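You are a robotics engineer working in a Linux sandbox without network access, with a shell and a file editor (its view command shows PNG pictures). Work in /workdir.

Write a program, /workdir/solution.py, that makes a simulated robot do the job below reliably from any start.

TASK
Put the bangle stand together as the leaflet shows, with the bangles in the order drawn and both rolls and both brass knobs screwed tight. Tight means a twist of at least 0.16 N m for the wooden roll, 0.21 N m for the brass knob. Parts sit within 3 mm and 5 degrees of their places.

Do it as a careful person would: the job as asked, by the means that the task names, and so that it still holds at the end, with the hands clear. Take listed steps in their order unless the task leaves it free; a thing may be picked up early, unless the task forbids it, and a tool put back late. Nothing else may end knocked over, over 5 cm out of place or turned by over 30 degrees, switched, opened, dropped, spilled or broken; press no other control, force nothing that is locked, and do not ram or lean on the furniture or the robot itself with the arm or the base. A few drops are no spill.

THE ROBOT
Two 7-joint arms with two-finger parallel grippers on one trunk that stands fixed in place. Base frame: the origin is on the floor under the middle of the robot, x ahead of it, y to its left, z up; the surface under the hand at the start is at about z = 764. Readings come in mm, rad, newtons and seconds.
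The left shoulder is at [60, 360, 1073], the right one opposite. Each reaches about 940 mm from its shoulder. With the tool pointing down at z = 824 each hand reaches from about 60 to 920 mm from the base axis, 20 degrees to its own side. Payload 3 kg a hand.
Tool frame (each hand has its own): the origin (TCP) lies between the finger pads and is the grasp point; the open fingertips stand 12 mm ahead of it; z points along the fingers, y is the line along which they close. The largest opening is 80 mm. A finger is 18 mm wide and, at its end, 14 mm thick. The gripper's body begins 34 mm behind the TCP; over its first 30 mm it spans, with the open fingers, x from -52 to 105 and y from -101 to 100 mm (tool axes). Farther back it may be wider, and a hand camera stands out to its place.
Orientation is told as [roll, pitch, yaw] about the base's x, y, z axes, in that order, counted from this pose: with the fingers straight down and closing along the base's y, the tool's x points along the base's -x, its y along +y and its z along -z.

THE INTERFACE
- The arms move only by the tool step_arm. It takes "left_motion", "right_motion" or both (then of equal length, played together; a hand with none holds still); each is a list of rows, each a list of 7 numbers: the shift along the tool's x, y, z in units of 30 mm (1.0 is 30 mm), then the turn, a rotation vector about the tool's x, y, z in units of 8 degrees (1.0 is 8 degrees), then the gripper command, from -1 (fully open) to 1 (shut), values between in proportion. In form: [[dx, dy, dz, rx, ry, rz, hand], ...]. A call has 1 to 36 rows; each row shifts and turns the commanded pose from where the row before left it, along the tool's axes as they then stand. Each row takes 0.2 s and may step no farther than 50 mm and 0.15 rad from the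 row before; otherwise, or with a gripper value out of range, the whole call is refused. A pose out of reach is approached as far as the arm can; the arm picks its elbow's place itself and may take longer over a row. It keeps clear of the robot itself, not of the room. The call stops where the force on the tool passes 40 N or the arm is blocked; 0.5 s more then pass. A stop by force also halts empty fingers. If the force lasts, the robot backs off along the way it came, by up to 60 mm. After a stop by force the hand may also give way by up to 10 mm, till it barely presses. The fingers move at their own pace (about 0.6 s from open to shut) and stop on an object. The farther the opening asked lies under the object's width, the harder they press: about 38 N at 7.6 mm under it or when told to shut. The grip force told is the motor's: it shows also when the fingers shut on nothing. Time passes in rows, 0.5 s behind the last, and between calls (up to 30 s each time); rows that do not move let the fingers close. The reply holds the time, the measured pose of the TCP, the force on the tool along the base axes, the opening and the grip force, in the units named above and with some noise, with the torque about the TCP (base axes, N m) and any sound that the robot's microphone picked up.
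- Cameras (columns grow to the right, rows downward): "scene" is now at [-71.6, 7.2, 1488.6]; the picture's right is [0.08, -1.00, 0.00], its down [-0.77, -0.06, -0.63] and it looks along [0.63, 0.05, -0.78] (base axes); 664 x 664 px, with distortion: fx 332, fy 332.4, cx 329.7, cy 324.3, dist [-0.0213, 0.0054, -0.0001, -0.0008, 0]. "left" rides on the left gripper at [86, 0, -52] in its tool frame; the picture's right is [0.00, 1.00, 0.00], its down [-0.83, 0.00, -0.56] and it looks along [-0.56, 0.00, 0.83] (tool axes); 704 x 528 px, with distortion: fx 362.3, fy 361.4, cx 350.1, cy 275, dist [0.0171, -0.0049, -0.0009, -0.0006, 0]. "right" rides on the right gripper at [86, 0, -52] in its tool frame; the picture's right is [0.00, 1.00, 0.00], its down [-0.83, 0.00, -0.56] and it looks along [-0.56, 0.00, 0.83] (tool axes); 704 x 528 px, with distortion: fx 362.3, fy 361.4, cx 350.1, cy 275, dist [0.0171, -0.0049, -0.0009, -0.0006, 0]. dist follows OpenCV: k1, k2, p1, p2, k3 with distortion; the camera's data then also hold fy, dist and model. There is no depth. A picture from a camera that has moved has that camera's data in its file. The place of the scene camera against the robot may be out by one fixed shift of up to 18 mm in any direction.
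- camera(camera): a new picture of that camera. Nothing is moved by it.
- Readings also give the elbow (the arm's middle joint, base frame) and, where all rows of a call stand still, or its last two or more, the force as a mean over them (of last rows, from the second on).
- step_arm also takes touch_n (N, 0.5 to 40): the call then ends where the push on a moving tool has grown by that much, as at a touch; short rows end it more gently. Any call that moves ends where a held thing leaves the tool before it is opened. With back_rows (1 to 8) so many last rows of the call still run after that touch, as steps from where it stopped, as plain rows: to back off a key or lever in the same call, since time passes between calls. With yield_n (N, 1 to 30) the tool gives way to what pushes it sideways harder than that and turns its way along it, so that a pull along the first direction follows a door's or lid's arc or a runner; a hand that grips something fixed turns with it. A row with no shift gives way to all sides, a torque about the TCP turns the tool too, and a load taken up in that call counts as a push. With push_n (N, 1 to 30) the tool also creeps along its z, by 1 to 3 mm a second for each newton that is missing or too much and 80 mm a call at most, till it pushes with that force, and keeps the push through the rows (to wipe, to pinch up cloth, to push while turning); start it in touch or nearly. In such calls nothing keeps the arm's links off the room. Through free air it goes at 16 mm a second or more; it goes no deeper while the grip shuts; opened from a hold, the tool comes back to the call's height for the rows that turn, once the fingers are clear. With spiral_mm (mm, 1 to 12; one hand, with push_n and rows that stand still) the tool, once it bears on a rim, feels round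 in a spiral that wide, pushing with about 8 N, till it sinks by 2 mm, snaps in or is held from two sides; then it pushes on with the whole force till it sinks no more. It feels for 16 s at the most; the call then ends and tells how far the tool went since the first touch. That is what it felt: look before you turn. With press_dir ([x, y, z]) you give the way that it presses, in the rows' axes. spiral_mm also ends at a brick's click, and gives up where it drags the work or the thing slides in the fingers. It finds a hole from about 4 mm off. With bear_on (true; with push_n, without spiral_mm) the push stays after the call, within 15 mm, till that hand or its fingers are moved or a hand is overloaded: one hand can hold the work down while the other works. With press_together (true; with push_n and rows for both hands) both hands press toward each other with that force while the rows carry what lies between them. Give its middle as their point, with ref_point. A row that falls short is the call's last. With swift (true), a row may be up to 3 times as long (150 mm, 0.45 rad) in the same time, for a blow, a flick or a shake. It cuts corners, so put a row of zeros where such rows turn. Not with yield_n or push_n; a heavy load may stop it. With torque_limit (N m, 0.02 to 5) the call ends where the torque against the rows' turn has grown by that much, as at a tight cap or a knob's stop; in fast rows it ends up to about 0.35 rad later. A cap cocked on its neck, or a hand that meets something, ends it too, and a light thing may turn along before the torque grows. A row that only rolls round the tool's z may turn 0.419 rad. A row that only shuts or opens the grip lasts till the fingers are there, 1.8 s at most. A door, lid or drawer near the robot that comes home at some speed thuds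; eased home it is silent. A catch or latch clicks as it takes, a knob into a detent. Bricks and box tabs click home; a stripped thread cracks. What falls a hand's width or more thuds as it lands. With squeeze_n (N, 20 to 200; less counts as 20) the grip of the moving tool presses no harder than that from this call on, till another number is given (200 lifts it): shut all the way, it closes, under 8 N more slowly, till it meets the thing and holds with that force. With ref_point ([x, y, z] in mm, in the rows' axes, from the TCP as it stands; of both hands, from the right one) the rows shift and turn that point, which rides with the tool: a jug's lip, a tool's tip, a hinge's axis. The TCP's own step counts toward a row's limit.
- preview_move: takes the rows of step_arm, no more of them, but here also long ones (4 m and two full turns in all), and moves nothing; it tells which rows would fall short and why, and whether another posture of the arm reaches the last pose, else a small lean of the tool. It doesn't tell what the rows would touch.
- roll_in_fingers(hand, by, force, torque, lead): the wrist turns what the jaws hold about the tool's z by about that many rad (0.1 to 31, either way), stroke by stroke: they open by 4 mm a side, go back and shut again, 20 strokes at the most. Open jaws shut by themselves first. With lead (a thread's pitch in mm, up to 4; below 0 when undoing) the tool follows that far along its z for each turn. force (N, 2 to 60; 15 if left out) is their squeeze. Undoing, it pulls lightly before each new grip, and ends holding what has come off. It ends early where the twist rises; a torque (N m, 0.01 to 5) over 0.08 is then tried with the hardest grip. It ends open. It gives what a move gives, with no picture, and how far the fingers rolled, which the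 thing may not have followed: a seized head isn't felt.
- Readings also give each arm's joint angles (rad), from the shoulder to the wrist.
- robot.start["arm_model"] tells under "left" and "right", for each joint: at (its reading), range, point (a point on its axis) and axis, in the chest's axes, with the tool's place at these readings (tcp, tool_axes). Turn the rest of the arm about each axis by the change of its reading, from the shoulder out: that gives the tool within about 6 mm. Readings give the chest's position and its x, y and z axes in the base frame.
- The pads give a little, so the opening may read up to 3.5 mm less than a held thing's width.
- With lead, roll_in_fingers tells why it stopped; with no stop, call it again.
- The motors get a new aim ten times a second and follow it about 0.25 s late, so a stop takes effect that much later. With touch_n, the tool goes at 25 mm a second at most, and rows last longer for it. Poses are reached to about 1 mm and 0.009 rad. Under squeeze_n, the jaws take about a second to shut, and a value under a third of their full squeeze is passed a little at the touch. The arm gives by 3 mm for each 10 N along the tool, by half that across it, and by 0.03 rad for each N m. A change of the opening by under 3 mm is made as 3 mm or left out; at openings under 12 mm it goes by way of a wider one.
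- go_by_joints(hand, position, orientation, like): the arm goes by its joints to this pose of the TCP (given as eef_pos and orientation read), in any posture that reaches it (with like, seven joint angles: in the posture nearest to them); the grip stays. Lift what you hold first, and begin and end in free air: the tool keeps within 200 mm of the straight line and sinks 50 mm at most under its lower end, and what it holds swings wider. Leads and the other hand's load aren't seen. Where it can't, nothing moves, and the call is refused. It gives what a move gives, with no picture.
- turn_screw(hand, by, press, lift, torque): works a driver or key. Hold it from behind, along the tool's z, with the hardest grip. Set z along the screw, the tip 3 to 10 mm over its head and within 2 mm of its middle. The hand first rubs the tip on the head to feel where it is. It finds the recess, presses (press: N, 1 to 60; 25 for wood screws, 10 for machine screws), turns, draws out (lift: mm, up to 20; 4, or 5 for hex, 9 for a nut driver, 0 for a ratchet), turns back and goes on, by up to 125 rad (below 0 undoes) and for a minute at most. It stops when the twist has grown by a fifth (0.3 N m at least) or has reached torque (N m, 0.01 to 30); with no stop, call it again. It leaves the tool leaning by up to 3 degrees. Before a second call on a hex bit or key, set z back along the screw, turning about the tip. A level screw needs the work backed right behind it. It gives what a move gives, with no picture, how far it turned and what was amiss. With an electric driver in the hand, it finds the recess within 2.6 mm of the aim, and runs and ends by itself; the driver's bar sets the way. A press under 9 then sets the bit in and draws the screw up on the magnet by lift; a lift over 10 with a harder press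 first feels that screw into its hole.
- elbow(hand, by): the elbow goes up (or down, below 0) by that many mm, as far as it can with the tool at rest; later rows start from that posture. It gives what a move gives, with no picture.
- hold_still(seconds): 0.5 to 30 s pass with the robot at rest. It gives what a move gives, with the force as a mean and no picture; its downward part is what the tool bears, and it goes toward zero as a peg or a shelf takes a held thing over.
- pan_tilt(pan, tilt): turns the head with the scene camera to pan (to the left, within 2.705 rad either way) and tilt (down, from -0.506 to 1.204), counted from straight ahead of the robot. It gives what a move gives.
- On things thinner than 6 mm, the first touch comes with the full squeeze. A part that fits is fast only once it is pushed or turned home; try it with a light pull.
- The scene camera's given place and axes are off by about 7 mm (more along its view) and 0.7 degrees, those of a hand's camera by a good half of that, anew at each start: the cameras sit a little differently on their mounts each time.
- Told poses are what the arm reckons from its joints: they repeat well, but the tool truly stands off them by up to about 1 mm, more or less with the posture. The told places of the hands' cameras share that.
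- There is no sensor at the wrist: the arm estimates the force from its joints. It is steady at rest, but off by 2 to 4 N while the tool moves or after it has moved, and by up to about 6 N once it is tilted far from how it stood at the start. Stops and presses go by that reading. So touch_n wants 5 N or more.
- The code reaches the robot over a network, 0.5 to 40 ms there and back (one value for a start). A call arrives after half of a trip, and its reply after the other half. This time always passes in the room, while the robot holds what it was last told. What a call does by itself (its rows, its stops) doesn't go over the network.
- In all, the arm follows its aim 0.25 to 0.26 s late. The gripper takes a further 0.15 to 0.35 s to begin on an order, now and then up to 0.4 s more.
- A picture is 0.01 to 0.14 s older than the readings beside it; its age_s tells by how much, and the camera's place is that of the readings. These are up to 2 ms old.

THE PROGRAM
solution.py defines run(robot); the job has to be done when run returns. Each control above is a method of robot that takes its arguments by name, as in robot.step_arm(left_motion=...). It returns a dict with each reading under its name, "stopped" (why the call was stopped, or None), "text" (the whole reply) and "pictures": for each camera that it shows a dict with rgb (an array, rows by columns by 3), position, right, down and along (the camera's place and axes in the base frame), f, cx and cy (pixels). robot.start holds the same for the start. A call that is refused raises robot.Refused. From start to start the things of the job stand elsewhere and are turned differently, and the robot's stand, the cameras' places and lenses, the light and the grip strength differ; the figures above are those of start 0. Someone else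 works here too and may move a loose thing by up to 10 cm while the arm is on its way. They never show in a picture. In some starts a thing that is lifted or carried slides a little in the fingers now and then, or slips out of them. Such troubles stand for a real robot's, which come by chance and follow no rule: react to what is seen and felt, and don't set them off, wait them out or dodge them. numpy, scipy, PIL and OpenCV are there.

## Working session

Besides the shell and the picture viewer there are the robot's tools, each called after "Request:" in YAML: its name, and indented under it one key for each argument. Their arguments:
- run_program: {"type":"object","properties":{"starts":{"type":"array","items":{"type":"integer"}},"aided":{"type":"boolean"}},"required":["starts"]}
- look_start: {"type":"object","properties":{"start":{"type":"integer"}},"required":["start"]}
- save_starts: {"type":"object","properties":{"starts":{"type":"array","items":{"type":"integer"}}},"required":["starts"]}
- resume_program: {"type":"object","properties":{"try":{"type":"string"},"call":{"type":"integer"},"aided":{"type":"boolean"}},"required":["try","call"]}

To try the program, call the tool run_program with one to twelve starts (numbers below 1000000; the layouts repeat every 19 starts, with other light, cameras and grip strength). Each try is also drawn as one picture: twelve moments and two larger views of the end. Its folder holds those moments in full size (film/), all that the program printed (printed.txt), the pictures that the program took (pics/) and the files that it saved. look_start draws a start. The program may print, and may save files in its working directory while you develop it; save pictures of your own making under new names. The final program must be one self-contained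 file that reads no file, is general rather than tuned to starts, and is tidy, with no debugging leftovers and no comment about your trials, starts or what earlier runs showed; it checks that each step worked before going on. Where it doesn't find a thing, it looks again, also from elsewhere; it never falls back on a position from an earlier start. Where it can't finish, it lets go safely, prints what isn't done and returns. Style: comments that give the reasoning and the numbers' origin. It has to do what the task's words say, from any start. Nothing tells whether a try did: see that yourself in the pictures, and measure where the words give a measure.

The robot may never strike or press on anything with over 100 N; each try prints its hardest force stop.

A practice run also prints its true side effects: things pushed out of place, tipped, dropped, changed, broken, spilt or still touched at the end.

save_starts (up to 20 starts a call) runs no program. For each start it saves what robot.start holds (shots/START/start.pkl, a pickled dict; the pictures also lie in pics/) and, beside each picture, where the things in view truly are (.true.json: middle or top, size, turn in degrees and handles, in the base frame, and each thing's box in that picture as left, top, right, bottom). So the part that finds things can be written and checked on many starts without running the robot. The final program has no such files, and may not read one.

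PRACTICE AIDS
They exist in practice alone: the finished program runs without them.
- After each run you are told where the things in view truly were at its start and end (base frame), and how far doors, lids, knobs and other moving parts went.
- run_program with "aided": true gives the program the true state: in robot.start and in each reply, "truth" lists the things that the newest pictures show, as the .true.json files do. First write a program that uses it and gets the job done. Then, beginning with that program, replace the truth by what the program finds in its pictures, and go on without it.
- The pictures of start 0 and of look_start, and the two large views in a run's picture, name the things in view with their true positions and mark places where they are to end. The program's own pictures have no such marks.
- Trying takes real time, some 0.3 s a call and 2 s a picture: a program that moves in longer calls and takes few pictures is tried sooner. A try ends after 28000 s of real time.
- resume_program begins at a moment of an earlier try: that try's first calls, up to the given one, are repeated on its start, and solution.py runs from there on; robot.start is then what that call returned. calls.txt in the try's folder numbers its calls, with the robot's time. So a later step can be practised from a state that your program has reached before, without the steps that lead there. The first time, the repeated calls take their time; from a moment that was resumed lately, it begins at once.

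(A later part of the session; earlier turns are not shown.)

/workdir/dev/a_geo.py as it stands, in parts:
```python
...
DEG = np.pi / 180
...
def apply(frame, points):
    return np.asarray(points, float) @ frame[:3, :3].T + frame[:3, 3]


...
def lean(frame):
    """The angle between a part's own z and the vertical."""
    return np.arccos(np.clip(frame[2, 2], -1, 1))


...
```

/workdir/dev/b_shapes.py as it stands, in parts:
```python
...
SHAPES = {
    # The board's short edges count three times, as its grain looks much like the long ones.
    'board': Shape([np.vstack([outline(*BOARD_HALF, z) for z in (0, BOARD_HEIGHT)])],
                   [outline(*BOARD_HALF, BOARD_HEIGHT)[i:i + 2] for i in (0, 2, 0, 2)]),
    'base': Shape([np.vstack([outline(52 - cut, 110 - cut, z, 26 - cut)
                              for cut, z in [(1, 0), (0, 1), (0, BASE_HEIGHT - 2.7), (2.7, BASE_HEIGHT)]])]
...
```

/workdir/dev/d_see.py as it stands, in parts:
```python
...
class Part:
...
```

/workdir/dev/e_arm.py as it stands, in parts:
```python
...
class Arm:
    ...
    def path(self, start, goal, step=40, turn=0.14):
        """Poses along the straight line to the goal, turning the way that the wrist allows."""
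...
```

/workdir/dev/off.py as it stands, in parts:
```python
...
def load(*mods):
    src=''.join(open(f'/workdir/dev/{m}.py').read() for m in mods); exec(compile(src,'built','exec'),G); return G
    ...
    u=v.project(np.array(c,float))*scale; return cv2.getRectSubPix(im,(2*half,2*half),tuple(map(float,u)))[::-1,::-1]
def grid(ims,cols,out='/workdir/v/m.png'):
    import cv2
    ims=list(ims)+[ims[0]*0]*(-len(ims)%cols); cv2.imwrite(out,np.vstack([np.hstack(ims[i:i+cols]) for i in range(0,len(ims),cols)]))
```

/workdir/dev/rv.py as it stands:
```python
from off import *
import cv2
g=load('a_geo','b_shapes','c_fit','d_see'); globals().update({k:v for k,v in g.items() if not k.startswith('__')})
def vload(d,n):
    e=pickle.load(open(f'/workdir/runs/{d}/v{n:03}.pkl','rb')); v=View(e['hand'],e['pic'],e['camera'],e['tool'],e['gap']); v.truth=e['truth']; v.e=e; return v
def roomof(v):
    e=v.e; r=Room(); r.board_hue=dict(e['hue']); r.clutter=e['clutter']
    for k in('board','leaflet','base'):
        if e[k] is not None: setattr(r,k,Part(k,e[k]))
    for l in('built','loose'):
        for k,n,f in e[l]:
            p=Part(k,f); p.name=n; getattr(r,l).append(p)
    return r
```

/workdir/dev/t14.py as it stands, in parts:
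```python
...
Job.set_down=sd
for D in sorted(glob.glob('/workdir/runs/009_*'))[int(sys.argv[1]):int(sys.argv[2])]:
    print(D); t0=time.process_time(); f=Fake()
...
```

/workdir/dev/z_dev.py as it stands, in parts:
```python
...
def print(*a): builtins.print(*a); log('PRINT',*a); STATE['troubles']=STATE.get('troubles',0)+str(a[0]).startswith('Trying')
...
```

```bash
cd /workdir/dev; sed -n 331,620p g_job.py; cat z_dev.py
```

```text
        self.room.built.append(part)
        self.room.pending = part

    def put_on(self, step):
        """Fetches the step's part and leaves it on the stand."""
        arm = self.fetch(step)
        kind, tip = arm.held.kind, stud_tip(step)
        step = step._replace(seat=step.seat @ pose(turn=self.over_seat(arm, arm.held, arm.hold, step)[0] * Z))
        if kind in TIGHT:
            depth, enough = tip, 0.57 * (tip - PITCH * TURNS[kind])
        elif kind == 'bar':
            depth, enough = tip + 4, tip - 4
        else:
            # The palm would meet the stud, so a bangle falls the last 2 to 4 cm, guided by the roll.
            depth = 29 + GRIP_HEIGHTS['bangle'][0]
            enough = depth - 3
        for aim in AIMS:
            self.line_up(arm, step)
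            sunk = self.come_down(arm, step, aim, depth)
            if sunk > enough:
                return self.start_thread(arm, step) if kind in TIGHT else self.let_go_on_stand(arm, step)
            arm.go(raised(arm.tool, sunk + CLEAR))
        raise Trouble(f'the {step.name} does not go onto its stud')

    def start_thread(self, arm, step):
        """Makes the first stroke in the grip that brought the part, about the part's own axis."""
        axis, start = (arm.tool @ arm.hold)[:3, 3], arm.split(arm.tool)[2]
        part, arm.held = arm.held, None
        arm.play([spun(arm.aim, -angle, axis) for angle in np.arange(0.135, start + STROKE, 0.135)], push_n=10)
        self.screwed = start - arm.split(arm.tool)[2]
        arm.held = part
        self.let_go_on_stand(arm, step, PITCH * (TURNS[part.kind] - self.screwed / (2 * np.pi)))

    def see_seated(self, part, seat, view):
        """Finds a part of the stand near its seat. Gives its pose in the seat's frame, or None."""
        seat = self.room.base.frame @ seat
        guess = raised(seat, np.clip(part.frame[2, 3] - seat[2, 3], 0, 6))
        # A bangle can only lie flat on what is under it, but up to 5.5 mm off the axis.
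        error = (2.5, 2.5, 0.3, 0.1, 0.1, 0.1) if part.kind == 'bangle' else (1, 1, 2, 0.7, 0.7, 0.5)
        frame, score = fit(part.shape, guess, [view], error, others=self.room.occluders(part))
        if score < SEEN:
            return None
        part.frame = frame
        return inverse(seat) @ frame

    def see_pending(self, arm, step):
        """Looks at the pending part, if need be also from farther back. Gives its pose in its seat's frame."""
        part, start = self.room.pending, arm.aim
        for aside in (0, 30, -30):
            if aside:
                arm.go(raised(start, 30))
                arm.go(raised(start, 30) @ pose(aside * Y))
            view = arm.look()
            self.see_stand(view, part.frame[:3, 3] if part.kind in TIGHT else None)
            place = self.see_seated(part, step.seat, view)
            if place is not None and self.room.name_by_hue(Part(part.kind, part.frame), [view]) > 0.2:
                if aside:
                    arm.go(raised(start, 30))
                    arm.go(start)
                return place
        self.room.built.remove(part)
        self.missed, self.room.pending = part, None
        raise Trouble(f'the {part.name} is not on its seat')

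    def arm_for(self, place):
        """The arm that is at a place already, or else the one that reaches it more easily."""
        return min(self.arms, key=lambda arm: arm.strain(arm.upright(place, 0)) - (apart(arm.tool, pose(place)) < 30))

    # ------------------------------------------------------------ screwing

    def stroke(self, arm, kind):
        """Turns the gripped part as far as the wrist goes, slowly near the thread's end, and opens the fingers.

        If it met resistance, gives the torque reading of the open hand, else None. That reading drifts
        as the arm moves, so the twist has to be counted from a zero taken in the same pose.
        """
        start, stop = arm.split(arm.tool)[2], None
        fast = min(start + STROKE, 2 * np.pi * TURNS[kind] - 0.6 - self.screwed)
        if fast > 0.1:
            stop = arm.play(arm.rolled(fast, 0.41), push_n=15, torque_limit=0.3)
        for _ in range(4):
            left = arm.split(arm.tool)[2] + STROKE
            if not stop and left > 0.3:
                stop = arm.play(arm.rolled(min(left, 1.4), 0.04), push_n=18, torque_limit=0.3)
        self.screwed += start - arm.split(arm.tool)[2]
        arm.release(WIDTH[kind])
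        if not stop:
            return None
        arm.wait()
        return arm.torque

    def twist(self, arm, kind, zero):
        """Twists the gripped part against its stop, a little at a time, and gives the twist that it took.

        The hand presses the stand onto the board, where friction holds it up to about 0.55 N m.
        Beyond that the whole stand turns along, so the thread cannot be stripped.
        """
        for _ in range(8):
            arm.play(arm.rolled(0.03, 1) * 4, push_n=20)
            self.screwed += 0.03
            if arm.torque - zero > TIGHT[kind] + 1.5 * TWIST_DOUBT:
                break
        twist = arm.torque
        arm.release(WIDTH[kind])
        arm.wait()
        return twist - (zero + arm.torque) / 2

    def tighten(self, step):
        """Screws the pending part home, stroke by stroke, looking at it before each new grip."""
        part, twist, zero = self.room.pending, 0, None
        width, grip_height = WIDTH[part.kind], SCREW_HEIGHT[part.kind]
        arm = self.arm_for(part.frame[:3, 3] + grip_height * Z)
        if apart(arm.tool, part.frame) > 8:
            arm.fingers(opening_for(width))
            self.travel(arm, arm.upright(part.frame[:3, 3] + (grip_height + 50) * Z, STROKE))
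        for _ in range(22):
            tight, roll = twist >= TIGHT[part.kind] + TWIST_DOUBT, arm.split(arm.tool)[2]
            arm.go(arm.upright([*arm.tool[:2, 3], max(arm.tool[2, 3], part.frame[2, 3] + grip_height + 10)], roll))
            if not tight and zero is None and roll < STROKE - 0.3:
                arm.play(arm.rolled(roll - STROKE, 0.41))
            place = self.see_pending(arm, step)
            if tight:
                if place[2, 3] > 2.5:
                    raise Trouble(f'the {part.name} is stuck above its seat')
                print(f'The {step.where} {part.name} took a twist of {twist:.2f} N m.')
                return
            arm.go(arm.upright(part.frame[:3, 3] + (grip_height - min(place[2, 3], 0)) * Z, arm.split(arm.tool)[2]))
            if not arm.grip(width):
                arm.release(width)
                raise Trouble(f'the fingers did not get the {part.name} on its stud')
            if zero is None:
                # The strokes make the stand creep; drawing it back bit by bit keeps it in its place.
                back = (self.home @ step.seat - part.frame)[:3, 3] * [1, 1, 0]
                if np.linalg.norm(back) > 5:
                    arm.play([shifted(arm.aim, 4 * unit(back))])
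                zero = self.stroke(arm, part.kind)
            else:
                twist, zero = self.twist(arm, part.kind, zero), None
        raise Trouble(f'the {part.name} does not get tight')

    # ------------------------------------------------------------ centring the bangles

    def plan_pinches(self, seat):
        """Two ways to reach round the bangles over a seat, about at right angles: (arm, turn of the seat)."""
        room, options = self.room, []
        others = np.vstack([room.clutter] + [part.cloud for part in (room.leaflet, *room.loose) if part])
        # The angles count from the robot's side toward the stand's end; below 15 the palm would meet the other roll.
        for angle, arm in itertools.product(np.arange(15, 136, 7.5), self.arms):
            turn = pose(turn=-np.sign(seat[1, 3]) * angle * DEG * Z)
            tools = [room.base.frame @ seat @ turn @ each for each in (STAND_OFF, *PINCHES)]
            clearance = min(box_distance(apply(inverse(tool), others), hand_boxes(80)) for tool in tools)
            cost = max(map(arm.strain, tools)) + ramp(-clearance, -3, 0) + 0.1 * (apart(arm.tool, tools[0]) > 200)
            if cost < np.inf and clearance > -3:
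                options.append((cost, angle, arm, turn))
        pairs = [(a[0] + b[0] + abs(b[1] - a[1] - 90) / 8, (a[2:], b[2:]))
                 for a, b in itertools.combinations(options, 2) if 65 < b[1] - a[1] < 100]
        if not pairs:
            raise Trouble('no arm reaches round the bangles')
        return min(pairs, key=lambda each: each[0])[1]

    def pinch(self, arm, seat, layers):
        """Closes the fingers to just over the bangles' width, which centres them along the fingers' line.

        The lower ones come first, as they take the upper ones along. Gives a view of the result.
        """
        arm.fingers(80)
        self.travel(arm, self.room.base.frame @ seat @ STAND_OFF)
        self.see_stand(arm.look())
        frame = self.room.base.frame @ seat
        near = frame @ shifted(PINCHES[0], (-32, 0, 6))
        arm.go(near)
        stop = arm.play(arm.path(near, frame @ PINCHES[0], 4), touch_n=8)
        for tool in [] if stop else PINCHES[:layers - 1 or 1]:
            arm.settle(frame @ tool)
            arm.fingers(2 * BANGLE_RADIUS)
            arm.fingers(80)
        arm.go(shifted(arm.tool, -32 * frame[:3, 0]))
        arm.go(frame @ STAND_OFF)
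        if stop:
            raise Trouble('the fingers did not get round the bangles')
        view = arm.look()
        self.see_stand(view)
        return view

    def centre(self, side):
        """Centres the bangles on one roll by a pinch from two sides, and checks it on the top one."""
        stack = [(part, step.seat) for part, step in zip(self.room.built, steps_of_leaflet())
                 if part.kind == 'bangle' and step.where == side]
        for _ in range(3):
            for arm, turn in self.plan_pinches(stack[0][1]):
                view = self.pinch(arm, stack[0][1] @ turn, len(stack))
            for part, seat in stack:
                part.frame = self.room.base.frame @ seat
            place = self.see_seated(*stack[-1], view)
            if place is not None and np.hypot(*place[:2, 3]) < CENTRED:
                return
        raise Trouble(f'the {side} bangles do not come to the middle')

    # ------------------------------------------------------------ the whole

    def do(self, step):
        if step.name == 'centring of the bangles':
            return self.centre(step.where)
        if not self.room.pending:
            self.put_on(step)
        part = self.room.pending
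        if part.kind in TIGHT:
            self.tighten(step)
        else:
            above = (self.room.base.frame @ step.seat)[:3, 3] + (stud_tip(step) + CLEAR + 5) * Z
            arm = self.arm_for(above)
            self.travel(arm, pose([*arm.tool[:2, 3], above[2]], arm.tool[:3, :3])
                        if apart(arm.tool, pose(above)) < 25 else arm.upright(above, 0))
            place = self.see_pending(arm, step)
            if place[2, 3] > 2.5:
                raise Trouble(f'the {part.name} is stuck above its seat')
            if part.kind == 'bangle' and np.hypot(*place[:2, 3]) > CENTRED:
                self.centre(step.where)
        part.frame, self.room.pending = self.room.base.frame @ step.seat, None

    def empty_hands(self, step):
        for arm in self.arms:
            if arm.held:
                upright = (arm.tool @ arm.hold)[2, 2] > 0.7 or arm.held.kind in ('bangle', 'bar')
                self.set_down(arm, step, UPRIGHT if upright else LYING)
            elif arm.squeeze > 4:
                arm.fingers(80)

    def start_afresh(self, steps):
        """Empties the hands and finds everything anew."""
        self.empty_hands(steps[0])
        self.survey()
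        part, self.missed = self.missed, None
        if part:
            # A part that was not seen on its seat but lies nowhere else must be there after all.
            part.frame = self.room.base.frame @ steps[0].seat
            self.room.loose = [other for other in self.room.loose if apart(other.frame, part.frame) > 10]
            if sum(other.name == part.name for other in self.room.loose) < sum(step.name == part.name for step in steps):
                self.room.built.append(part)
                self.room.pending = part

    def leave(self, steps):
        """Sets down what is still in a hand and takes the hands out of the way."""
        try:
            if steps:
                self.empty_hands(steps[0])
        except Trouble as trouble:
            print(f'Letting go where the hand is, as {trouble}.')
        for arm in self.arms:
            try:
                if arm.held:
                    arm.lower(arm.tool[2, 3] - TABLE_Z)
                    arm.release(arm.taken.width)
                    arm.go(raised(arm.tool, HOVER))
                self.park(arm)
            except Trouble as trouble:
                print(f'The {arm.name} hand is not at rest, as {trouble}.')

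    def run(self):
        steps, failures, fresh = steps_of_leaflet(), 0, False
        # Screwing the knobs on jolts the stand, which shifts the loose bangles on it.
        steps += [Step('centring of the bangles', step.where, step.seat) for step in steps[-2:]]
        while steps and failures < 7:
            try:
                if not fresh:
                    self.start_afresh(steps)
                    fresh = True
                self.do(steps[0])
                steps, failures = steps[1:], 0
            except Trouble as trouble:
                print(f'Trying again, as {trouble}.')
                failures, fresh = failures + 1, False
        self.leave(steps)
        if steps:
            print('Not done:', ', '.join(f'{step.where} {step.name}' for step in steps))


def run(robot):
    Job(robot).run()


# ---- development hooks
import sys, os, pickle, re, time, traceback, builtins
LOG=open('log.txt','w'); STATE=dict(truth=[],t=0,n=0,calls=0,t0=time.time())
def log(*a): builtins.print(f"[{STATE['calls']} {STATE['t']:.0f}]",*a,file=LOG,flush=True)
def print(*a): builtins.print(*a); log('PRINT',*a); STATE['troubles']=STATE.get('troubles',0)+str(a[0]).startswith('Trying')
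def r1(v,n=1): return np.round(np.array(v,float),n).tolist()
def truth_of(name,near):
    ts=[t for t in STATE['truth'] or [] if t['name'].endswith(name)]
    return min(ts,key=lambda t:np.linalg.norm(np.subtract(t['centre'],near))) if ts else None
def vs(name,shape,frame):
    c=apply(frame,shape.middle); t=truth_of(name,c)
    return f"{name}@{r1(c)} lean{lean(frame)/DEG:.1f}"+(f" err{r1(c-t['centre'])} tilt{t['tilt']} yaw{t['yaw']}" if t else '')
def tool_s(arm,T=None):
    T=arm.tool if T is None else T; sw,yaw,roll=arm.split(T); return f"{arm.name[0]}{r1(T[:3,3])} sw{r1(sw[:2]/DEG,0)} roll{roll:.2f}"
class Spy:
    def __init__(s,r): s.r=r; s.start=r.start; s.Refused=r.Refused
    def __getattr__(s,k):
        def f(**kw):
            if STATE['calls']>STATE.get('limit',1500) or STATE.get('troubles',0)>=STATE.get('most',5): log('LIMIT'); sys.exit('limit')
            t0=time.time(); rep=getattr(s.r,k)(**kw); STATE['calls']+=1
            if rep.get('truth') is not None: STATE['truth']=rep['truth']
            STATE['t']=rep.get('time_s',STATE['t'])
            if k=='preview_move':
                if 'fall short' in rep['text']: log('  preview',rep['text'][:170])
            elif k=='step_arm':
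                h='left' if 'left_motion' in kw else 'right'; o={a:b for a,b in kw.items() if 'motion' not in a}; rows=np.array(kw[h+'_motion'])
                extra=[l[:160] for l in rep['text'].split('\n') if not any(l.startswith(x) for x in ('left_','right_','chest','head','time_s','left joints','right joints','stopped'))]
                log('   .',h[0],len(rows),f"{time.time()-t0:.0f}s",o or '',rep[h+'_eef_pos'],'F',rep[h+'_wrist_force'],'Tz',rep[h+'_torque'][2],'g',rep[h+'_finger_gap'],rep[h+'_gripper_force'],'q',r1(rep[h+'_joint angles']),(rep['stopped'] or '')[:150],extra or '')
            return rep
        return f
def wrap(cls,name,before=None,after=None):
    f=getattr(cls,name)
    def g(*a,**k):
        if before: before(*a,**k)
        r=f(*a,**k)
        if after: after(r,*a,**k)
        return r
    setattr(cls,name,g)
_fit=fit; NAMES={}
_ss=stand_shape
def stand_shape(kinds):
    s=_ss(kinds); NAMES[id(s)]='+'.join(kinds); return s
def fit(shape,guess,views,error,*a,**k):
    r=_fit(shape,guess,views,error,*a,**k)
    if len(views)<=2 and not STATE.get('quiet'):
        n=[n for n,s in SHAPES.items() if s is shape]; tag=NAMES.get(id(shape),'')
        n=n or ['base']*bool(tag)
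        if n: shape=SHAPES[n[0]]; log(f"    fit{len(views)} {tag} {r[1]:.2f} moved{r1(apply(r[0],shape.middle)-apply(guess,shape.middle))} {mismatch(guess,r[0])[1]/DEG:.1f}deg",vs(n[0],shape,r[0]),f"hd{heading(r[0][:3,1])/DEG-90:.1f}" if n[0] in('base','bar') else '')
    return r
def saved(v,arm):
    STATE['n']+=1; log('  look',STATE['n'],tool_s(arm)); j=STATE['job']; r=j.room
    pickle.dump(dict(hand=v.hand,pic=v.lens,camera=v.camera,tool=v.tool,gap=v.gap,truth=STATE['truth'],held=arm.held and (arm.held.kind,arm.hold),hue=r.board_hue,clutter=np.float32(r.clutter),
        board=r.board and r.board.frame,leaflet=r.leaflet and r.leaflet.frame,base=r.base and r.base.frame,built=[(p.kind,p.name,p.frame) for p in r.built],loose=[(p.kind,p.name,p.frame) for p in r.loose]),open(f"v{STATE['n']:03}.pkl",'wb'))
wrap(Arm,'look',after=saved)
def took(ok,room,views):
    STATE['quiet']=False; log('SURVEY',ok,f"real {time.time()-STATE['t0']:.0f}",' | '.join(f"{p.name} {r1(p.middle,0)} L{lean(p.frame)/DEG:.0f}" for p in room.things()))
wrap(Room,'take_in',before=lambda *a:STATE.update(quiet=True),after=took)
wrap(Job,'do',before=lambda j,s:log('STEP',s.name,s.where,f"real {time.time()-STATE['t0']:.0f}"),after=lambda r,j,s:log('DONE',' | '.join(vs(p.name,p.shape,p.frame) for p in (j.room.base,j.room.built[-1]))))
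wrap(Job,'plan_direct',after=lambda r,j,p,s:log(' direct',p.name,r1(p.middle,0),r and tool_s(r.arm,r.grip.tool)))
wrap(Job,'plan_move',after=lambda r,j,p,s,st:log(' move',p.name,r1(p.middle,0),'upright' if st is UPRIGHT else 'lying',r and tool_s(r.arm,r.grip.tool),r and r.grip[2:4]))
wrap(Job,'set_down',after=lambda r,j,a,*_:log(' SETDOWN',tool_s(a),vs(j.room.loose[-1].name,j.room.loose[-1].shape,j.room.loose[-1].frame)))
wrap(Job,'see_held',after=lambda r,j,a,v,*_:log('  held',r,'tcp',r1(inverse(a.hold)[:3,3]),f"tilt{180-lean(a.hold)/DEG:.1f}"))
wrap(Job,'come_down',after=lambda r,j,a,s,aim,d:log(' CAMEDOWN',f"sunk {r:.1f}",'aim',aim[:2],'xy',r1((inverse(j.seated(a,s))@a.tool)[:2,3]),vs(a.held.name,a.held.shape,a.tool@a.hold),'|',vs('roll' if s.name!='roll' else 'base',SHAPES['roll' if s.name!='roll' else 'base'],j.room.base.frame@pose((0,s.seat[1,3] or 58,20)) if s.name!='roll' else j.room.base.frame)))
wrap(Job,'feel_tip',before=lambda j,a,s:STATE.update(hz=a.hold[2,3]),after=lambda r,j,a,s:log(' FELT',f"{a.hold[2,3]-STATE['hz']:.1f}"))
wrap(Job,'see_pending',after=lambda r,j,a,s:log(' ONSTAND',s.name,r1(r[:3,3]),f"lean{lean(r)/DEG:.1f} screwed{j.screwed:.2f}"))
def seated(r,j,p,seat,v):
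    if p.kind!='bangle': return
    t=truth_of(p.name,p.middle); ro=truth_of('roll',p.middle)
    log('  SEATED',p.name,r if r is None else r1(r[:3,3]),'true',t and ro and r1(j.room.base.frame[:2,:2].T@np.subtract(t['centre'],ro['centre'])[:2]))
wrap(Job,'see_seated',after=seated)
wrap(Job,'plan_pinches',after=lambda r,j,s:log(' PINCHPLAN',[(a.name,round(heading(t[:3,0])/DEG)) for a,t in r]))
def stand_truth():
    T=STATE['truth'] or []; rs=[t for t in T if t['name'].endswith('roll') and t['tilt']<20 and 830<t['centre'][2]<850]; out=[f"{t['name'][-4:]}{t['centre'][:2]}"+f"t{t['tilt']}"*bool(t['tilt']) for t in rs]
    for t in T:
        if t['name'].endswith(' bangle') and t['centre'][2]>795 and rs:
            r=min(rs,key=lambda r:np.linalg.norm(np.subtract(r['centre'],t['centre']))); out.append(f"{t['name'][:3]}{np.subtract(t['centre'],r['centre'])[:2].astype(int).tolist()}"+f"t{t['tilt']}"*bool(t['tilt']))
    return ' '.join(out).replace('.0','').replace(', ',',')
wrap(Job,'pinch',after=lambda r,j,*a:log(' PINCHED',stand_truth()))
wrap(Job,'twist',after=lambda r,j,a,k,z:log(' TWIST',f'{r:.2f} zero {z}'))
def resume(j):
    d,n,k,lim=open('/workdir/dev/resume.txt').read().split(); r=j.room; STATE['limit']=int(lim)
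    for i in range(1,int(n)+1):
        e=pickle.load(open(f'/workdir/runs/{d}/v{i:03}.pkl','rb')); j.arms[e['hand']=='right'].mount=inverse(e['tool'])@e['camera']
    r.board_hue,r.clutter=e['hue'],e['clutter']; r.board,r.leaflet,r.base=[Part(x,e[x]) for x in('board','leaflet','base')]
    for l in('built','loose'):
        for kk,nn,f in e[l]:
            p=Part(kk,f); p.name=nn; getattr(r,l).append(p)
    for a in j.arms: a.opening=round(a.gap)
    st=steps_of_leaflet(); u,_,vt=np.linalg.svd(r.base.frame[:3,:3]); r.base.frame[:3,:3]=u@vt; j.home=r.base.frame
    for p,s in zip(r.built,st): p.frame=r.base.frame@s.seat
    if len(r.built)>int(k): r.pending=r.built[-1]
    do,afresh=Job.do,Job.start_afresh; skip=[(s.name,s.where) for s in st[:int(k)]]
    Job.do=lambda j,s:None if (s.name,s.where) in skip else STATE.__setitem__('go',1) or do(j,s)
    Job.start_afresh=lambda j,s:afresh(j,s) if STATE.get('go') else None
def run(robot):
    j=STATE['job']=Job(Spy(robot))
    if robot.start['time_s']>1: resume(j)
    try: j.run()
    except Exception: log(traceback.format_exc()); raise
    log('END',f"real {time.time()-STATE['t0']:.0f}")
```

```bash
cd /workdir/dev; export OMP_NUM_THREADS=1 OPENBLAS_NUM_THREADS=1; grep -h -c "SURVEY True" ../runs/016_*/log.txt | tr '\n' ' '; echo; sed -i "s#/workdir/runs/009_\*#/workdir/runs/01[56]_*#" t14.py; (timeout 550 python3 t14.py 0 10 > /tmp/p_a.txt 2>&1 &) ; timeout 550 python3 t14.py 10 19 > /tmp/p_b.txt 2>&1; sleep 20; cat /tmp/p_a.txt /tmp/p_b.txt | grep -v "take.*bangle.*(70, 59)" | cut -c1-150 | grep -E "runs|calls|Trying|Not done|trouble|Error|roll" | grep -v "bangle\|knob" | head -150
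```

```text
1 1 1 1 1 1 1 
/workdir/runs/015_start190
  take roll [737.0, 258.0, 794.0] L90 l[734.0, 258.0, 794.0] sw[-0.0, -0.0] roll0.7 st0.0 (53, 42) cpu8
    set [494.0, -106.0, 794.0] L90 l[494.0, -103.0, 790.0] sw[-0.0, 0.0] roll0.0 st0.0
  take roll [494.0, -106.0, 794.0] L90 l[494.0, -91.0, 794.0] sw[-30.0, 0.0] roll-0.4 st0.1 (53, 42) cpu12
    set [494.0, 235.0, 806.0] L0 l[494.0, 235.0, 817.0] sw[52.0, -30.0] roll0.2 st0.0
  take roll [494.0, 235.0, 806.0] L0 l[494.0, 235.0, 833.0] sw[0.0, 0.0] roll-1.0 st0.0 (53, 42) cpu13
  take roll [760.0, -103.0, 793.0] L90 l[746.0, -106.0, 793.0] sw[9.0, -44.0] roll-0.9 st0.2 (53, 42) cpu15
    set [764.0, 234.0, 806.0] L0 l[764.0, 234.0, 817.0] sw[-45.0, -0.0] roll-1.5 st0.1
  take roll [764.0, 234.0, 806.0] L0 l[764.0, 234.0, 833.0] sw[-0.0, -0.0] roll-0.6 st0.0 (53, 42) cpu16
  take bar [714.0, 70.0, 778.0] L0 l[714.0, 70.0, 788.0] sw[-0.0, -0.0] roll-0.4 st0.0 (43, 32) cpu20
calls 273 rows 1478 cpu 23
/workdir/runs/015_start191
  take roll [678.0, 165.0, 794.0] L90 l[669.0, 153.0, 794.0] sw[35.0, -29.0] roll-0.3 st0.0 (53, 42) cpu3
    set [669.0, 110.0, 806.0] L0 l[669.0, 110.0, 817.0] sw[-45.0, 0.0] roll-1.3 st0.0
  take roll [669.0, 110.0, 806.0] L0 l[669.0, 110.0, 833.0] sw[-0.0, 0.0] roll-0.4 st0.0 (53, 42) cpu4
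  take roll [716.0, -166.0, 793.0] L90 r[723.0, -180.0, 793.0] sw[39.0, 22.0] roll-1.2 st0.1 (53, 42) cpu7
    set [684.0, -130.0, 806.0] L0 r[684.0, -130.0, 817.0] sw[43.0, 12.0] roll1.6 st0.1
  take roll [684.0, -130.0, 806.0] L0 r[684.0, -130.0, 833.0] sw[-0.0, -0.0] roll0.7 st0.0 (53, 42) cpu8
  take bar [679.0, -1.0, 777.0] L0 r[679.0, -1.0, 788.0] sw[0.0, -0.0] roll-0.5 st0.0 (43, 32) cpu12
calls 256 rows 1419 cpu 14
/workdir/runs/015_start192
  take roll [784.0, 78.0, 793.0] L90 l[759.0, 67.0, 793.0] sw[18.0, -41.0] roll-0.9 st0.1 (53, 42) cpu3
    set [765.0, 89.0, 806.0] L0 l[765.0, 89.0, 829.0] sw[-43.0, -12.0] roll-0.9 st0.0
  take roll [765.0, 89.0, 806.0] L0 l[765.0, 89.0, 833.0] sw[0.0, 0.0] roll-0.2 st0.2 (53, 42) cpu4
  take roll [774.0, -243.0, 794.0] L90 r[762.0, -253.0, 794.0] sw[18.0, -24.0] roll0.0 st0.1 (53, 42) cpu6
    set [510.0, -256.0, 806.0] L0 r[510.0, -256.0, 817.0] sw[52.0, 30.0] roll-0.9 st0.0
  take roll [510.0, -256.0, 806.0] L0 r[510.0, -256.0, 833.0] sw[-0.0, 0.0] roll-1.0 st0.0 (53, 42) cpu7
  take bar [719.0, -67.0, 778.0] L0 r[719.0, -67.0, 788.0] sw[-0.0, -0.0] roll0.1 st0.0 (43, 32) cpu10
calls 253 rows 1456 cpu 12
/workdir/runs/015_start193
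  take roll [720.0, 246.0, 794.0] L90 l[722.0, 243.0, 794.0] sw[-13.0, -7.0] roll-0.3 st0.0 (53, 42) cpu4
    set [445.0, 196.0, 794.0] L90 l[445.0, 193.0, 790.0] sw[-15.0, 0.0] roll-0.7 st0.1
  take roll [445.0, 196.0, 794.0] L90 l[445.0, 181.0, 794.0] sw[45.0, -0.0] roll0.5 st0.0 (53, 42) cpu8
    set [655.0, 110.0, 806.0] L0 l[655.0, 110.0, 817.0] sw[-45.0, 0.0] roll-1.3 st0.0
  take roll [655.0, 110.0, 806.0] L0 l[655.0, 110.0, 833.0] sw[-0.0, 0.0] roll-0.4 st0.0 (53, 42) cpu9
  take roll [654.0, -145.0, 805.0] L0 r[654.0, -145.0, 832.0] sw[0.0, 0.0] roll-1.1 st0.0 (53, 42) cpu10
  take bar [693.0, -11.0, 778.0] L0 l[693.0, -11.0, 788.0] sw[0.0, -0.0] roll-0.6 st0.0 (43, 32) cpu14
calls 261 rows 1388 cpu 16
/workdir/runs/015_start194
  take roll [739.0, 179.0, 794.0] L90 l[725.0, 174.0, 794.0] sw[10.0, -28.0] roll1.8 st0.3 (53, 42) cpu2
    set [685.0, 60.0, 806.0] L0 l[685.0, 60.0, 817.0] sw[42.0, -42.0] roll0.1 st0.0
  take roll [685.0, 60.0, 806.0] L0 l[685.0, 60.0, 833.0] sw[-0.0, -0.0] roll-0.9 st0.0 (53, 42) cpu3
  take roll [729.0, -248.0, 794.0] L90 r[741.0, -256.0, 794.0] sw[16.0, 25.0] roll2.0 st0.9 (53, 42) cpu6
    set [460.0, -196.0, 806.0] L0 r[460.0, -196.0, 817.0] sw[52.0, 30.0] roll-1.0 st0.0
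  take roll [460.0, -196.0, 806.0] L0 r[460.0, -196.0, 833.0] sw[-0.0, 0.0] roll-1.2 st0.0 (53, 42) cpu8
  take bar [706.0, -109.0, 779.0] L0 r[689.0, -102.0, 788.0] sw[-0.0, -0.0] roll0.0 st0.0 (80, 32) cpu11
calls 255 rows 1462 cpu 13
/workdir/runs/015_start195
  take roll [825.0, 170.0, 794.0] L90 l[817.0, 157.0, 794.0] sw[39.0, -22.0] roll-0.1 st0.4 (53, 42) cpu3
    set [799.0, 352.0, 806.0] L0 l[799.0, 352.0, 817.0] sw[-43.0, -12.0] roll-1.4 st0.1
  take roll [799.0, 352.0, 806.0] L0 l[799.0, 352.0, 833.0] sw[0.0, -0.0] roll-0.5 st0.0 (53, 42) cpu4
  take roll [931.0, -128.0, 784.0] L90 r[921.0, -140.0, 793.0] sw[45.0, -39.0] roll-2.6 st2.0 (77, 66) cpu8
    set [562.0, -185.0, 794.0] L90 r[562.0, -185.0, 808.0] sw[0.0, 0.0] roll-0.9 st0.0
  take roll [562.0, -185.0, 794.0] L90 r[558.0, -170.0, 794.0] sw[-43.0, -12.0] roll-0.3 st0.0 (53, 42) cpu12
    set [679.0, -263.0, 806.0] L0 r[679.0, -263.0, 817.0] sw[43.0, -12.0] roll1.2 st0.0
  take roll [679.0, -263.0, 806.0] L0 r[679.0, -263.0, 833.0] sw[0.0, 0.0] roll0.4 st0.0 (53, 42) cpu13
  take bar [782.0, 14.0, 778.0] L0 l[782.0, 14.0, 789.0] sw[-15.0, -0.0] roll-0.6 st0.6 (43, 32) cpu17
    set [544.0, 202.0, 779.0] L0 l[544.0, 202.0, 787.0] sw[-15.0, -0.0] roll-0.8 st0.0
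  take bar [544.0, 202.0, 779.0] L0 l[544.0, 202.0, 788.0] sw[0.0, -0.0] roll-0.5 st0.0 (43, 32) cpu18
calls 282 rows 1547 cpu 20
/workdir/runs/015_start196
  take roll [765.0, 34.0, 794.0] L90 l[767.0, 32.0, 794.0] sw[-0.0, -0.0] roll0.5 st0.6 (53, 42) cpu4
    set [495.0, 197.0, 794.0] L90 l[495.0, 194.0, 790.0] sw[0.0, -0.0] roll-0.4 st0.0
  take roll [495.0, 197.0, 794.0] L90 l[495.0, 182.0, 794.0] sw[45.0, 0.0] roll0.5 st0.0 (53, 42) cpu7
    set [720.0, 80.0, 806.0] L0 l[720.0, 80.0, 817.0] sw[-45.0, -0.0] roll-1.3 st0.0
  take roll [720.0, 80.0, 806.0] L0 l[720.0, 80.0, 833.0] sw[0.0, -0.0] roll-0.4 st0.0 (53, 42) cpu9
  take roll [698.0, -15.0, 794.0] L90 r[697.0, -12.0, 794.0] sw[0.0, 0.0] roll0.7 st0.0 (53, 42) cpu15
    set [723.0, -141.0, 794.0] L90 r[722.0, -138.0, 790.0] sw[0.0, 0.0] roll0.7 st0.0
  take roll [723.0, -141.0, 794.0] L90 r[719.0, -126.0, 794.0] sw[-43.0, -12.0] roll-0.2 st0.0 (53, 42) cpu18
    set [735.0, -40.0, 806.0] L0 r[735.0, -40.0, 817.0] sw[45.0, 0.0] roll1.2 st0.0
  take roll [735.0, -40.0, 806.0] L0 r[735.0, -40.0, 833.0] sw[-0.0, -0.0] roll0.3 st0.1 (53, 42) cpu19
  take bar [784.0, 204.0, 779.0] L0 l[766.0, 206.0, 788.0] sw[-0.0, 0.0] roll-0.7 st0.0 (80, 32) cpu23
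calls 282 rows 1508 cpu 25
/workdir/runs/015_start197
  take roll [719.0, 57.0, 793.0] L90 l[717.0, 55.0, 793.0] sw[0.0, -0.0] roll-1.2 st0.0 (53, 42) cpu12
    set [490.0, 102.0, 794.0] L90 l[490.0, 99.0, 790.0] sw[-0.0, -0.0] roll-0.2 st0.0
  take roll [490.0, 102.0, 794.0] L90 l[490.0, 87.0, 794.0] sw[45.0, 0.0] roll0.6 st0.0 (53, 42) cpu16
    set [717.0, 6.0, 806.0] L0 l[717.0, 6.0, 817.0] sw[-45.0, -0.0] roll-1.1 st0.0
  take roll [717.0, 6.0, 806.0] L0 l[717.0, 6.0, 833.0] sw[-0.0, -0.0] roll-0.3 st0.1 (53, 42) cpu17
  take roll [760.0, -256.0, 794.0] L90 r[763.0, -257.0, 794.0] sw[-0.0, -0.0] roll-1.2 st0.0 (53, 42) cpu21
    set [415.0, -118.0, 785.0] L90 r[415.0, -115.0, 781.0] sw[0.0, -0.0] roll0.2 st0.0
  take roll [415.0, -118.0, 785.0] L90 r[415.0, -103.0, 785.0] sw[-45.0, 0.0] roll-0.6 st0.0 (53, 42) cpu25
    set [637.0, -371.0, 806.0] L0 r[637.0, -371.0, 817.0] sw[43.0, -12.0] roll1.5 st0.1
  take roll [637.0, -371.0, 806.0] L0 r[637.0, -371.0, 833.0] sw[0.0, -0.0] roll0.5 st0.0 (53, 42) cpu26
  take bar [739.0, -104.0, 777.0] L0 r[739.0, -104.0, 788.0] sw[0.0, -0.0] roll-0.3 st0.0 (43, 32) cpu30
calls 280 rows 1526 cpu 32
/workdir/runs/015_start200
  take roll [806.0, 146.0, 794.0] L90 l[787.0, 141.0, 794.0] sw[-14.0, -26.0] roll0.5 st0.1 (80, 42) cpu2
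    set [590.0, 136.0, 806.0] L0 l[590.0, 136.0, 817.0] sw[52.0, -30.0] roll0.3 st0.0
  take roll [590.0, 136.0, 806.0] L0 l[590.0, 136.0, 833.0] sw[-0.0, -0.0] roll-0.9 st0.0 (53, 42) cpu4
  take roll [882.0, 8.0, 794.0] L90 l[867.0, 35.0, 794.0] sw[-17.0, -25.0] roll0.4 st0.8 (80, 42) cpu5
    set [590.0, 136.0, 806.0] L0 l[590.0, 136.0, 829.0] sw[52.0, -30.0] roll0.3 st0.0
  take roll [590.0, 136.0, 806.0] L0 r[590.0, 136.0, 833.0] sw[-0.0, 0.0] roll-1.0 st0.0 (53, 42) cpu7
Trying again, as no grip fits the bar.
trouble
calls 155 rows 883 cpu 10
/workdir/runs/015_start201
  take roll [847.0, -177.0, 794.0] L90 r[843.0, -204.0, 794.0] sw[30.0, -5.0] roll1.0 st0.5 (53, 42) cpu3
    set [589.0, 134.0, 806.0] L0 r[589.0, 134.0, 829.0] sw[-30.0, -52.0] roll-0.1 st0.0
  take roll [589.0, 134.0, 806.0] L0 r[589.0, 134.0, 833.0] sw[0.0, -0.0] roll1.1 st0.0 (53, 42) cpu4
Trying again, as no grip fits the roll.
trouble
calls 28 rows 181 cpu 5
/workdir/runs/016_start202
  take roll [766.0, 181.0, 794.0] L90 l[768.0, 183.0, 794.0] sw[-0.0, 0.0] roll1.6 st0.2 (53, 42) cpu4
    set [495.0, 145.0, 794.0] L90 l[495.0, 142.0, 790.0] sw[0.0, 0.0] roll-0.3 st0.0
  take roll [495.0, 145.0, 794.0] L90 l[495.0, 130.0, 794.0] sw[45.0, 0.0] roll0.5 st0.0 (53, 42) cpu7
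    set [765.0, 164.0, 806.0] L0 l[765.0, 164.0, 817.0] sw[-43.0, -12.0] roll-1.1 st0.0
  take roll [765.0, 164.0, 806.0] L0 l[765.0, 164.0, 833.0] sw[0.0, 0.0] roll-0.3 st0.0 (53, 42) cpu8
  take roll [718.0, -217.0, 794.0] L90 r[711.0, -230.0, 794.0] sw[26.0, -15.0] roll0.5 st0.0 (53, 42) cpu10
    set [720.0, -181.0, 806.0] L0 r[720.0, -181.0, 817.0] sw[-58.0, -16.0] roll-0.5 st0.0
  take roll [720.0, -181.0, 806.0] L0 r[720.0, -181.0, 833.0] sw[0.0, -0.0] roll0.8 st0.0 (53, 42) cpu11
  take bar [763.0, -45.0, 778.0] L0 r[763.0, -45.0, 788.0] sw[-0.0, -0.0] roll0.7 st0.4 (43, 32) cpu14
calls 266 rows 1476 cpu 16
/workdir/runs/016_start203
  take roll [661.0, 40.0, 794.0] L90 r[652.0, 58.0, 794.0] sw[-17.0, -42.0] roll0.6 st0.0 (80, 42) cpu7
    set [643.0, 14.0, 806.0] L0 r[643.0, 14.0, 817.0] sw[45.0, 0.0] roll1.0 st0.0
  take roll [643.0, 14.0, 806.0] L0 r[643.0, 14.0, 833.0] sw[0.0, 0.0] roll0.2 st0.0 (53, 42) cpu8
  take roll [709.0, -367.0, 794.0] L90 r[707.0, -352.0, 794.0] sw[-45.0, -6.0] roll-0.0 st0.0 (53, 42) cpu10
    set [698.0, -287.0, 806.0] L0 r[698.0, -287.0, 817.0] sw[45.0, 0.0] roll1.6 st0.1
  take roll [698.0, -287.0, 806.0] L0 r[698.0, -287.0, 833.0] sw[-0.0, -0.0] roll0.7 st0.0 (53, 42) cpu11
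Trying again, as no grip fits the bar.
trouble
calls 145 rows 761 cpu 16
/workdir/runs/016_start204
  take roll [733.0, 8.0, 794.0] L90 l[719.0, 11.0, 794.0] sw[-0.0, -0.0] roll1.0 st0.1 (53, 42) cpu12
    set [414.0, 68.0, 785.0] L90 l[414.0, 83.0, 781.0] sw[-0.0, -0.0] roll-0.1 st0.0
  take roll [414.0, 68.0, 785.0] L90 r[414.0, 83.0, 785.0] sw[-45.0, -0.0] roll-0.7 st0.0 (53, 42) cpu15
    set [689.0, 155.0, 806.0] L0 r[689.0, 155.0, 817.0] sw[45.0, 0.0] roll0.8 st0.1
  take roll [689.0, 155.0, 806.0] L0 l[689.0, 155.0, 833.0] sw[0.0, 0.0] roll1.1 st0.0 (53, 42) cpu17
  take roll [772.0, -93.0, 794.0] L90 r[774.0, -95.0, 794.0] sw[-13.0, -8.0] roll0.6 st0.2 (53, 42) cpu21
    set [731.0, -74.0, 794.0] L90 r[732.0, -77.0, 790.0] sw[-14.0, -4.0] roll0.3 st0.0
  take roll [731.0, -74.0, 794.0] L90 r[735.0, -88.0, 794.0] sw[29.0, 8.0] roll1.3 st0.0 (53, 42) cpu25
    set [719.0, -130.0, 806.0] L0 r[719.0, -130.0, 817.0] sw[-52.0, -30.0] roll-0.3 st0.0
  take roll [719.0, -130.0, 806.0] L0 r[719.0, -130.0, 833.0] sw[-0.0, 0.0] roll1.0 st0.0 (53, 42) cpu26
  take bar [765.0, 194.0, 779.0] L0 l[765.0, 194.0, 788.0] sw[-0.0, -0.0] roll-0.6 st0.0 (43, 32) cpu29
calls 286 rows 1564 cpu 31
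/workdir/runs/016_start205
  take roll [627.0, 98.0, 794.0] L90 l[642.0, 99.0, 794.0] sw[-3.0, 30.0] roll-2.2 st0.5 (53, 42) cpu3
    set [687.0, 104.0, 806.0] L0 l[687.0, 104.0, 817.0] sw[52.0, -30.0] roll0.3 st0.0
  take roll [687.0, 104.0, 806.0] L0 l[687.0, 104.0, 833.0] sw[-0.0, -0.0] roll-0.9 st0.0 (53, 42) cpu4
  take roll [853.0, -207.0, 785.0] L90 r[859.0, -252.0, 785.0] sw[2.0, -15.0] roll0.8 st0.3 (19.2, 8.2) cpu8
    set [471.0, -291.0, 794.0] L90 r[494.0, -330.0, 790.0] sw[0.0, 0.0] roll1.2 st0.0
  take roll [471.0, -291.0, 794.0] L90 r[479.0, -304.0, 794.0] sw[26.0, 15.0] roll1.8 st0.2 (53, 42) cpu11
    set [477.0, -301.0, 806.0] L0 r[477.0, -301.0, 817.0] sw[58.0, 16.0] roll-1.0 st0.0
  take roll [477.0, -301.0, 806.0] L0 r[477.0, -301.0, 833.0] sw[-0.0, 0.0] roll-1.2 st0.0 (53, 42) cpu13
  take bar [716.0, -77.0, 778.0] L0 r[698.0, -78.0, 788.0] sw[-0.0, -0.0] roll0.4 st0.0 (80, 32) cpu16
calls 268 rows 1480 cpu 18
/workdir/runs/016_start206
  take roll [716.0, 102.0, 794.0] L90 r[719.0, 87.0, 794.0] sw[29.0, 6.0] roll1.0 st0.4 (53, 42) cpu2
```

```bash
cd /workdir/dev; export OMP_NUM_THREADS=1 OPENBLAS_NUM_THREADS=1; cat > /tmp/sv.py <<'E'
import sys; sys.path.insert(0,'/workdir/dev')
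from rv import *
import glob
for D in sorted(glob.glob('/workdir/runs/01[56]_*')):
    d=pickle.load(open(D+'/room.pk','rb')); TT=[t for n in range(1,5) for t in pickle.load(open(f'{D}/v{n:03}.pkl','rb'))['truth'] or []]
    o=[]
    for k,n,f in [('base','base',d['base']),('leaflet','leaflet',d['leaflet'])]+d['loose']:
        c=apply(f,[96.5,0,0] if k=='leaflet' else SHAPES[k].middle)
        e=min([np.linalg.norm(c[:2]-t['centre'][:2]) for t in TT if t['name'].endswith(n)]+[99])
        o.append(f"{n[:3]}{e:.0f}")
    print(D[-3:],len(d['loose']),' '.join(o))
E
python3 /tmp/sv.py
```

```text
190 11 bas0 lea0 bar1 yel0 blu1 pur0 gre1 whi3 red1 kno1 kno1 rol1 rol1
191 11 bas3 lea1 bar1 yel3 pur2 blu1 gre2 whi2 red1 kno1 kno1 rol1 rol1
192 11 bas1 lea2 bar1 blu1 red1 pur1 gre2 yel1 whi1 kno1 kno2 rol2 rol1
193 11 bas1 lea1 bar1 whi1 yel1 pur1 red1 blu1 gre1 kno1 kno1 rol1 rol1
194 11 bas1 lea1 bar1 whi1 red1 pur1 blu1 yel1 gre1 kno1 kno1 rol1 rol1
195 11 bas3 lea2 bar2 whi0 gre2 red1 pur2 blu2 yel2 kno1 kno3 rol3 rol24
196 11 bas0 lea1 bar1 whi1 gre1 red1 blu0 yel1 pur1 kno0 kno0 rol1 rol1
197 11 bas1 lea2 bar1 whi0 red2 pur1 blu0 gre2 yel0 kno3 kno1 rol2 rol2
198 11 bas1 lea0 bar1 whi1 blu0 pur1 red0 gre2 yel1 kno1 kno0 rol0 rol1
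199 11 bas1 lea2 bar4 blu0 pur1 yel1 red2 gre2 whi6 kno1 kno3 rol1 rol2
200 11 bas2 lea4 bar2 whi0 yel1 blu2 pur2 red2 gre1 kno2 kno2 rol1 rol1
201 11 bas1 lea3 bar1 whi1 yel1 gre0 blu1 red2 pur2 kno1 kno1 rol1 rol0
202 11 bas1 lea1 bar1 whi2 red3 pur0 blu1 gre3 yel1 kno1 kno2 rol0 rol2
203 11 bas2 lea2 bar1 whi3 red3 blu1 pur1 yel2 gre3 kno1 kno2 rol1 rol2
204 11 bas1 lea1 bar1 gre1 whi1 blu1 yel1 red1 pur1 kno0 kno1 rol1 rol1
205 11 bas2 lea3 bar3 pur2 blu2 red2 yel1 gre1 whi2 kno2 kno3 rol4 rol2
206 11 bas1 lea1 bar0 gre1 red1 whi3 pur1 blu1 yel1 kno1 kno1 rol0 rol1
207 11 bas2 lea2 bar2 whi1 pur1 red2 yel1 blu2 gre2 kno1 kno1 rol1 rol2
208 11 bas2 lea1 bar2 gre3 yel3 pur2 red2 blu2 whi6 kno1 kno3 rol3 rol2
```

```bash
cd /workdir/dev; export OMP_NUM_THREADS=1 OPENBLAS_NUM_THREADS=1; cat /tmp/p_a.txt /tmp/p_b.txt | grep -E "runs|calls|Trying|trouble|Error" | tr '\n' ' ' | sed 's#/workdir/runs/#\n#g'; echo; sed -n '/start198/,$p' /tmp/p_a.txt | cut -c1-130 | grep -v bangle; python3 - <<'E'
from rv import *
for s in (195,200,201,203,198,199):
    D=[d for d in __import__('glob').glob(f'/workdir/runs/01[56]_start{s}')][0]
    d=pickle.load(open(D+'/room.pk','rb')); TT={(t['name'],tuple(t['centre']),t['yaw'],t['tilt']) for n in range(1,5) for t in pickle.load(open(f'{D}/v{n:03}.pkl','rb'))['truth'] or [] if t['name'][-3:] in('oll','bar','let','ase')}
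    print(s,sorted(TT)); print('   ',[(k,apply(f,SHAPES[k].middle).round().tolist(),round(lean(f)/DEG)) for k,n,f in d['loose'] if k in('roll','bar')])
E
```

```text
015_start190 calls 273 rows 1478 cpu 23 
015_start191 calls 256 rows 1419 cpu 14 
015_start192 calls 253 rows 1456 cpu 12 
015_start193 calls 261 rows 1388 cpu 16 
015_start194 calls 255 rows 1462 cpu 13 
015_start195 calls 282 rows 1547 cpu 20 
015_start196 calls 282 rows 1508 cpu 25 
015_start197 calls 280 rows 1526 cpu 32 
015_start200 Trying again, as no grip fits the bar. trouble calls 155 rows 883 cpu 10 
015_start201 Trying again, as no grip fits the roll. trouble calls 28 rows 181 cpu 5 
016_start202 calls 266 rows 1476 cpu 16 
016_start203 Trying again, as no grip fits the bar. trouble calls 145 rows 761 cpu 16 
016_start204 calls 286 rows 1564 cpu 31 
016_start205 calls 268 rows 1480 cpu 18 
016_start206 calls 251 rows 1422 cpu 12 
016_start207 calls 281 rows 1540 cpu 23 
016_start208 Trying again, as no grip fits the white bangle. trouble calls 109 rows 641 cpu 9 
195 [('bangle stand base', (645.0, 20.0, 789.0), -90.0, 0), ('bangle stand leaflet', (985.0, 129.0, 897.0), -93.0, 0), ('rubber mallet', (760.0, -450.0, 793.0), 6.0, 0), ('top bar', (783.0, 12.0, 779.0), -90.0, 0), ('wooden roll', (820.0, 157.0, 794.0), -30.0, 90), ('wooden roll', (921.0, -121.0, 785.0), -131.0, 90)]
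    [('bar', [782.0, 14.0, 778.0], 0), ('roll', [819.0, 160.0, 794.0], 90), ('roll', [940.0, -135.0, 784.0], 90)]
200 [('bangle stand base', (693.0, -26.0, 789.0), -89.0, 0), ('bangle stand leaflet', (1041.0, 88.0, 897.0), -93.0, 0), ('top bar', (813.0, -23.0, 779.0), -89.0, 0), ('wooden roll', (795.0, 152.0, 794.0), 152.0, 90), ('wooden roll', (872.0, 16.0, 794.0), 146.0, 90)]
    [('bar', [814.0, -24.0, 779.0], 0), ('roll', [872.0, 15.0, 794.0], 90), ('roll', [796.0, 151.0, 794.0], 90)]
201 [('bangle stand base', (692.0, -28.0, 789.0), -89.0, 0), ('bangle stand leaflet', (1058.0, 92.0, 897.0), -83.0, 0), ('top bar', (812.0, -26.0, 779.0), -89.0, 0), ('wooden roll', (845.0, -188.0, 794.0), -122.0, 90), ('wooden roll', (880.0, 109.0, 794.0), -33.0, 90)]
    [('bar', [813.0, -26.0, 779.0], 0), ('roll', [845.0, -188.0, 794.0], 90), ('roll', [880.0, 109.0, 794.0], 90)]
203 [('bangle stand base', (532.0, -134.0, 789.0), -91.0, 0), ('bangle stand leaflet', (870.0, -14.0, 897.0), -94.0, 0), ('top bar', (714.0, -100.0, 779.0), -96.0, 0), ('wooden roll', (651.0, 45.0, 794.0), 158.0, 90), ('wooden roll', (709.0, -355.0, 794.0), 98.0, 90)]
    [('bar', [713.0, -101.0, 778.0], 0), ('roll', [650.0, 45.0, 794.0], 90), ('roll', [707.0, -356.0, 794.0], 90)]
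198 [('bangle stand base', (695.0, -80.0, 789.0), -90.0, 0), ('bangle stand leaflet', (1040.0, -6.0, 897.0), -90.0, 0), ('top bar', (866.0, -82.0, 779.0), 75.0, 0), ('wooden roll', (805.0, 104.0, 794.0), -149.0, 90), ('wooden roll', (872.0, -223.0, 794.0), -161.0, 90)]
    [('bar', [865.0, -82.0, 779.0], 0), ('roll', [805.0, 104.0, 794.0], 90), ('roll', [871.0, -223.0, 794.0], 90)]
199 [('bangle stand base', (645.0, 20.0, 789.0), -90.0, 0), ('bangle stand leaflet', (970.0, 100.0, 897.0), -90.0, 0), ('rubber mallet', (760.0, -450.0, 793.0), 6.0, 0), ('top bar', (765.0, 20.0, 779.0), -90.0, 0), ('wooden roll', (826.0, -21.0, 794.0), -106.0, 90), ('wooden roll', (826.0, 184.0, 794.0), 74.0, 90)]
    [('bar', [764.0, 16.0, 778.0], 0), ('roll', [827.0, 184.0, 790.0], 89), ('roll', [827.0, -22.0, 790.0], 90)]
```

```bash
cd /workdir/dev; export OMP_NUM_THREADS=1 OPENBLAS_NUM_THREADS=1; cat > /tmp/map.py <<'E'
import sys; sys.path.insert(0,'/workdir/dev')
from rv import *
import glob
ims=[]
for s in sys.argv[1:]:
    D=glob.glob(f'/workdir/runs/01[56]_start{s}')[0]; d=pickle.load(open(D+'/room.pk','rb'))
    im=np.full((600,760,3),255,np.uint8); c=d['board'][:3,3]
    def P(p,col):
        u=np.int32(380-(p[:,1]-c[1])*0.8); v=np.int32(330-(p[:,0]-c[0])*0.8); ok=(u>=0)&(u<759)&(v>=0)&(v<599)
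        for du in(0,1):
            for dv in(0,1): im[v[ok]+dv,u[ok]+du]=col
    P(Part('board',d['board']).cloud,(230,230,230))
    L=Part('leaflet',d['leaflet']).cloud; P(L,(200,200,255)); P(L[L[:,2]<800],(0,0,255))
    P(d['clutter'],(0,0,0)); P(Part('base',d['base']).cloud,(120,60,0))
    for k,n,f in d['loose']: P(Part(k,f).cloud,{'roll':(255,128,0),'bar':(255,0,0),'knob':(200,200,0),'bangle':(0,160,0)}[k])
    cv2.putText(im,f"{s} {c.round()}",(5,20),0,0.6,(0,0,0),1); ims.append(im)
while len(ims)%2: ims.append(ims[0]*0)
from PIL import Image
Image.fromarray(np.vstack([np.hstack(ims[i:i+2]) for i in range(0,len(ims),2)])).save('/workdir/v/m.png')
E
python3 /tmp/map.py 200 201 203 199
```

```text
(no output)
```

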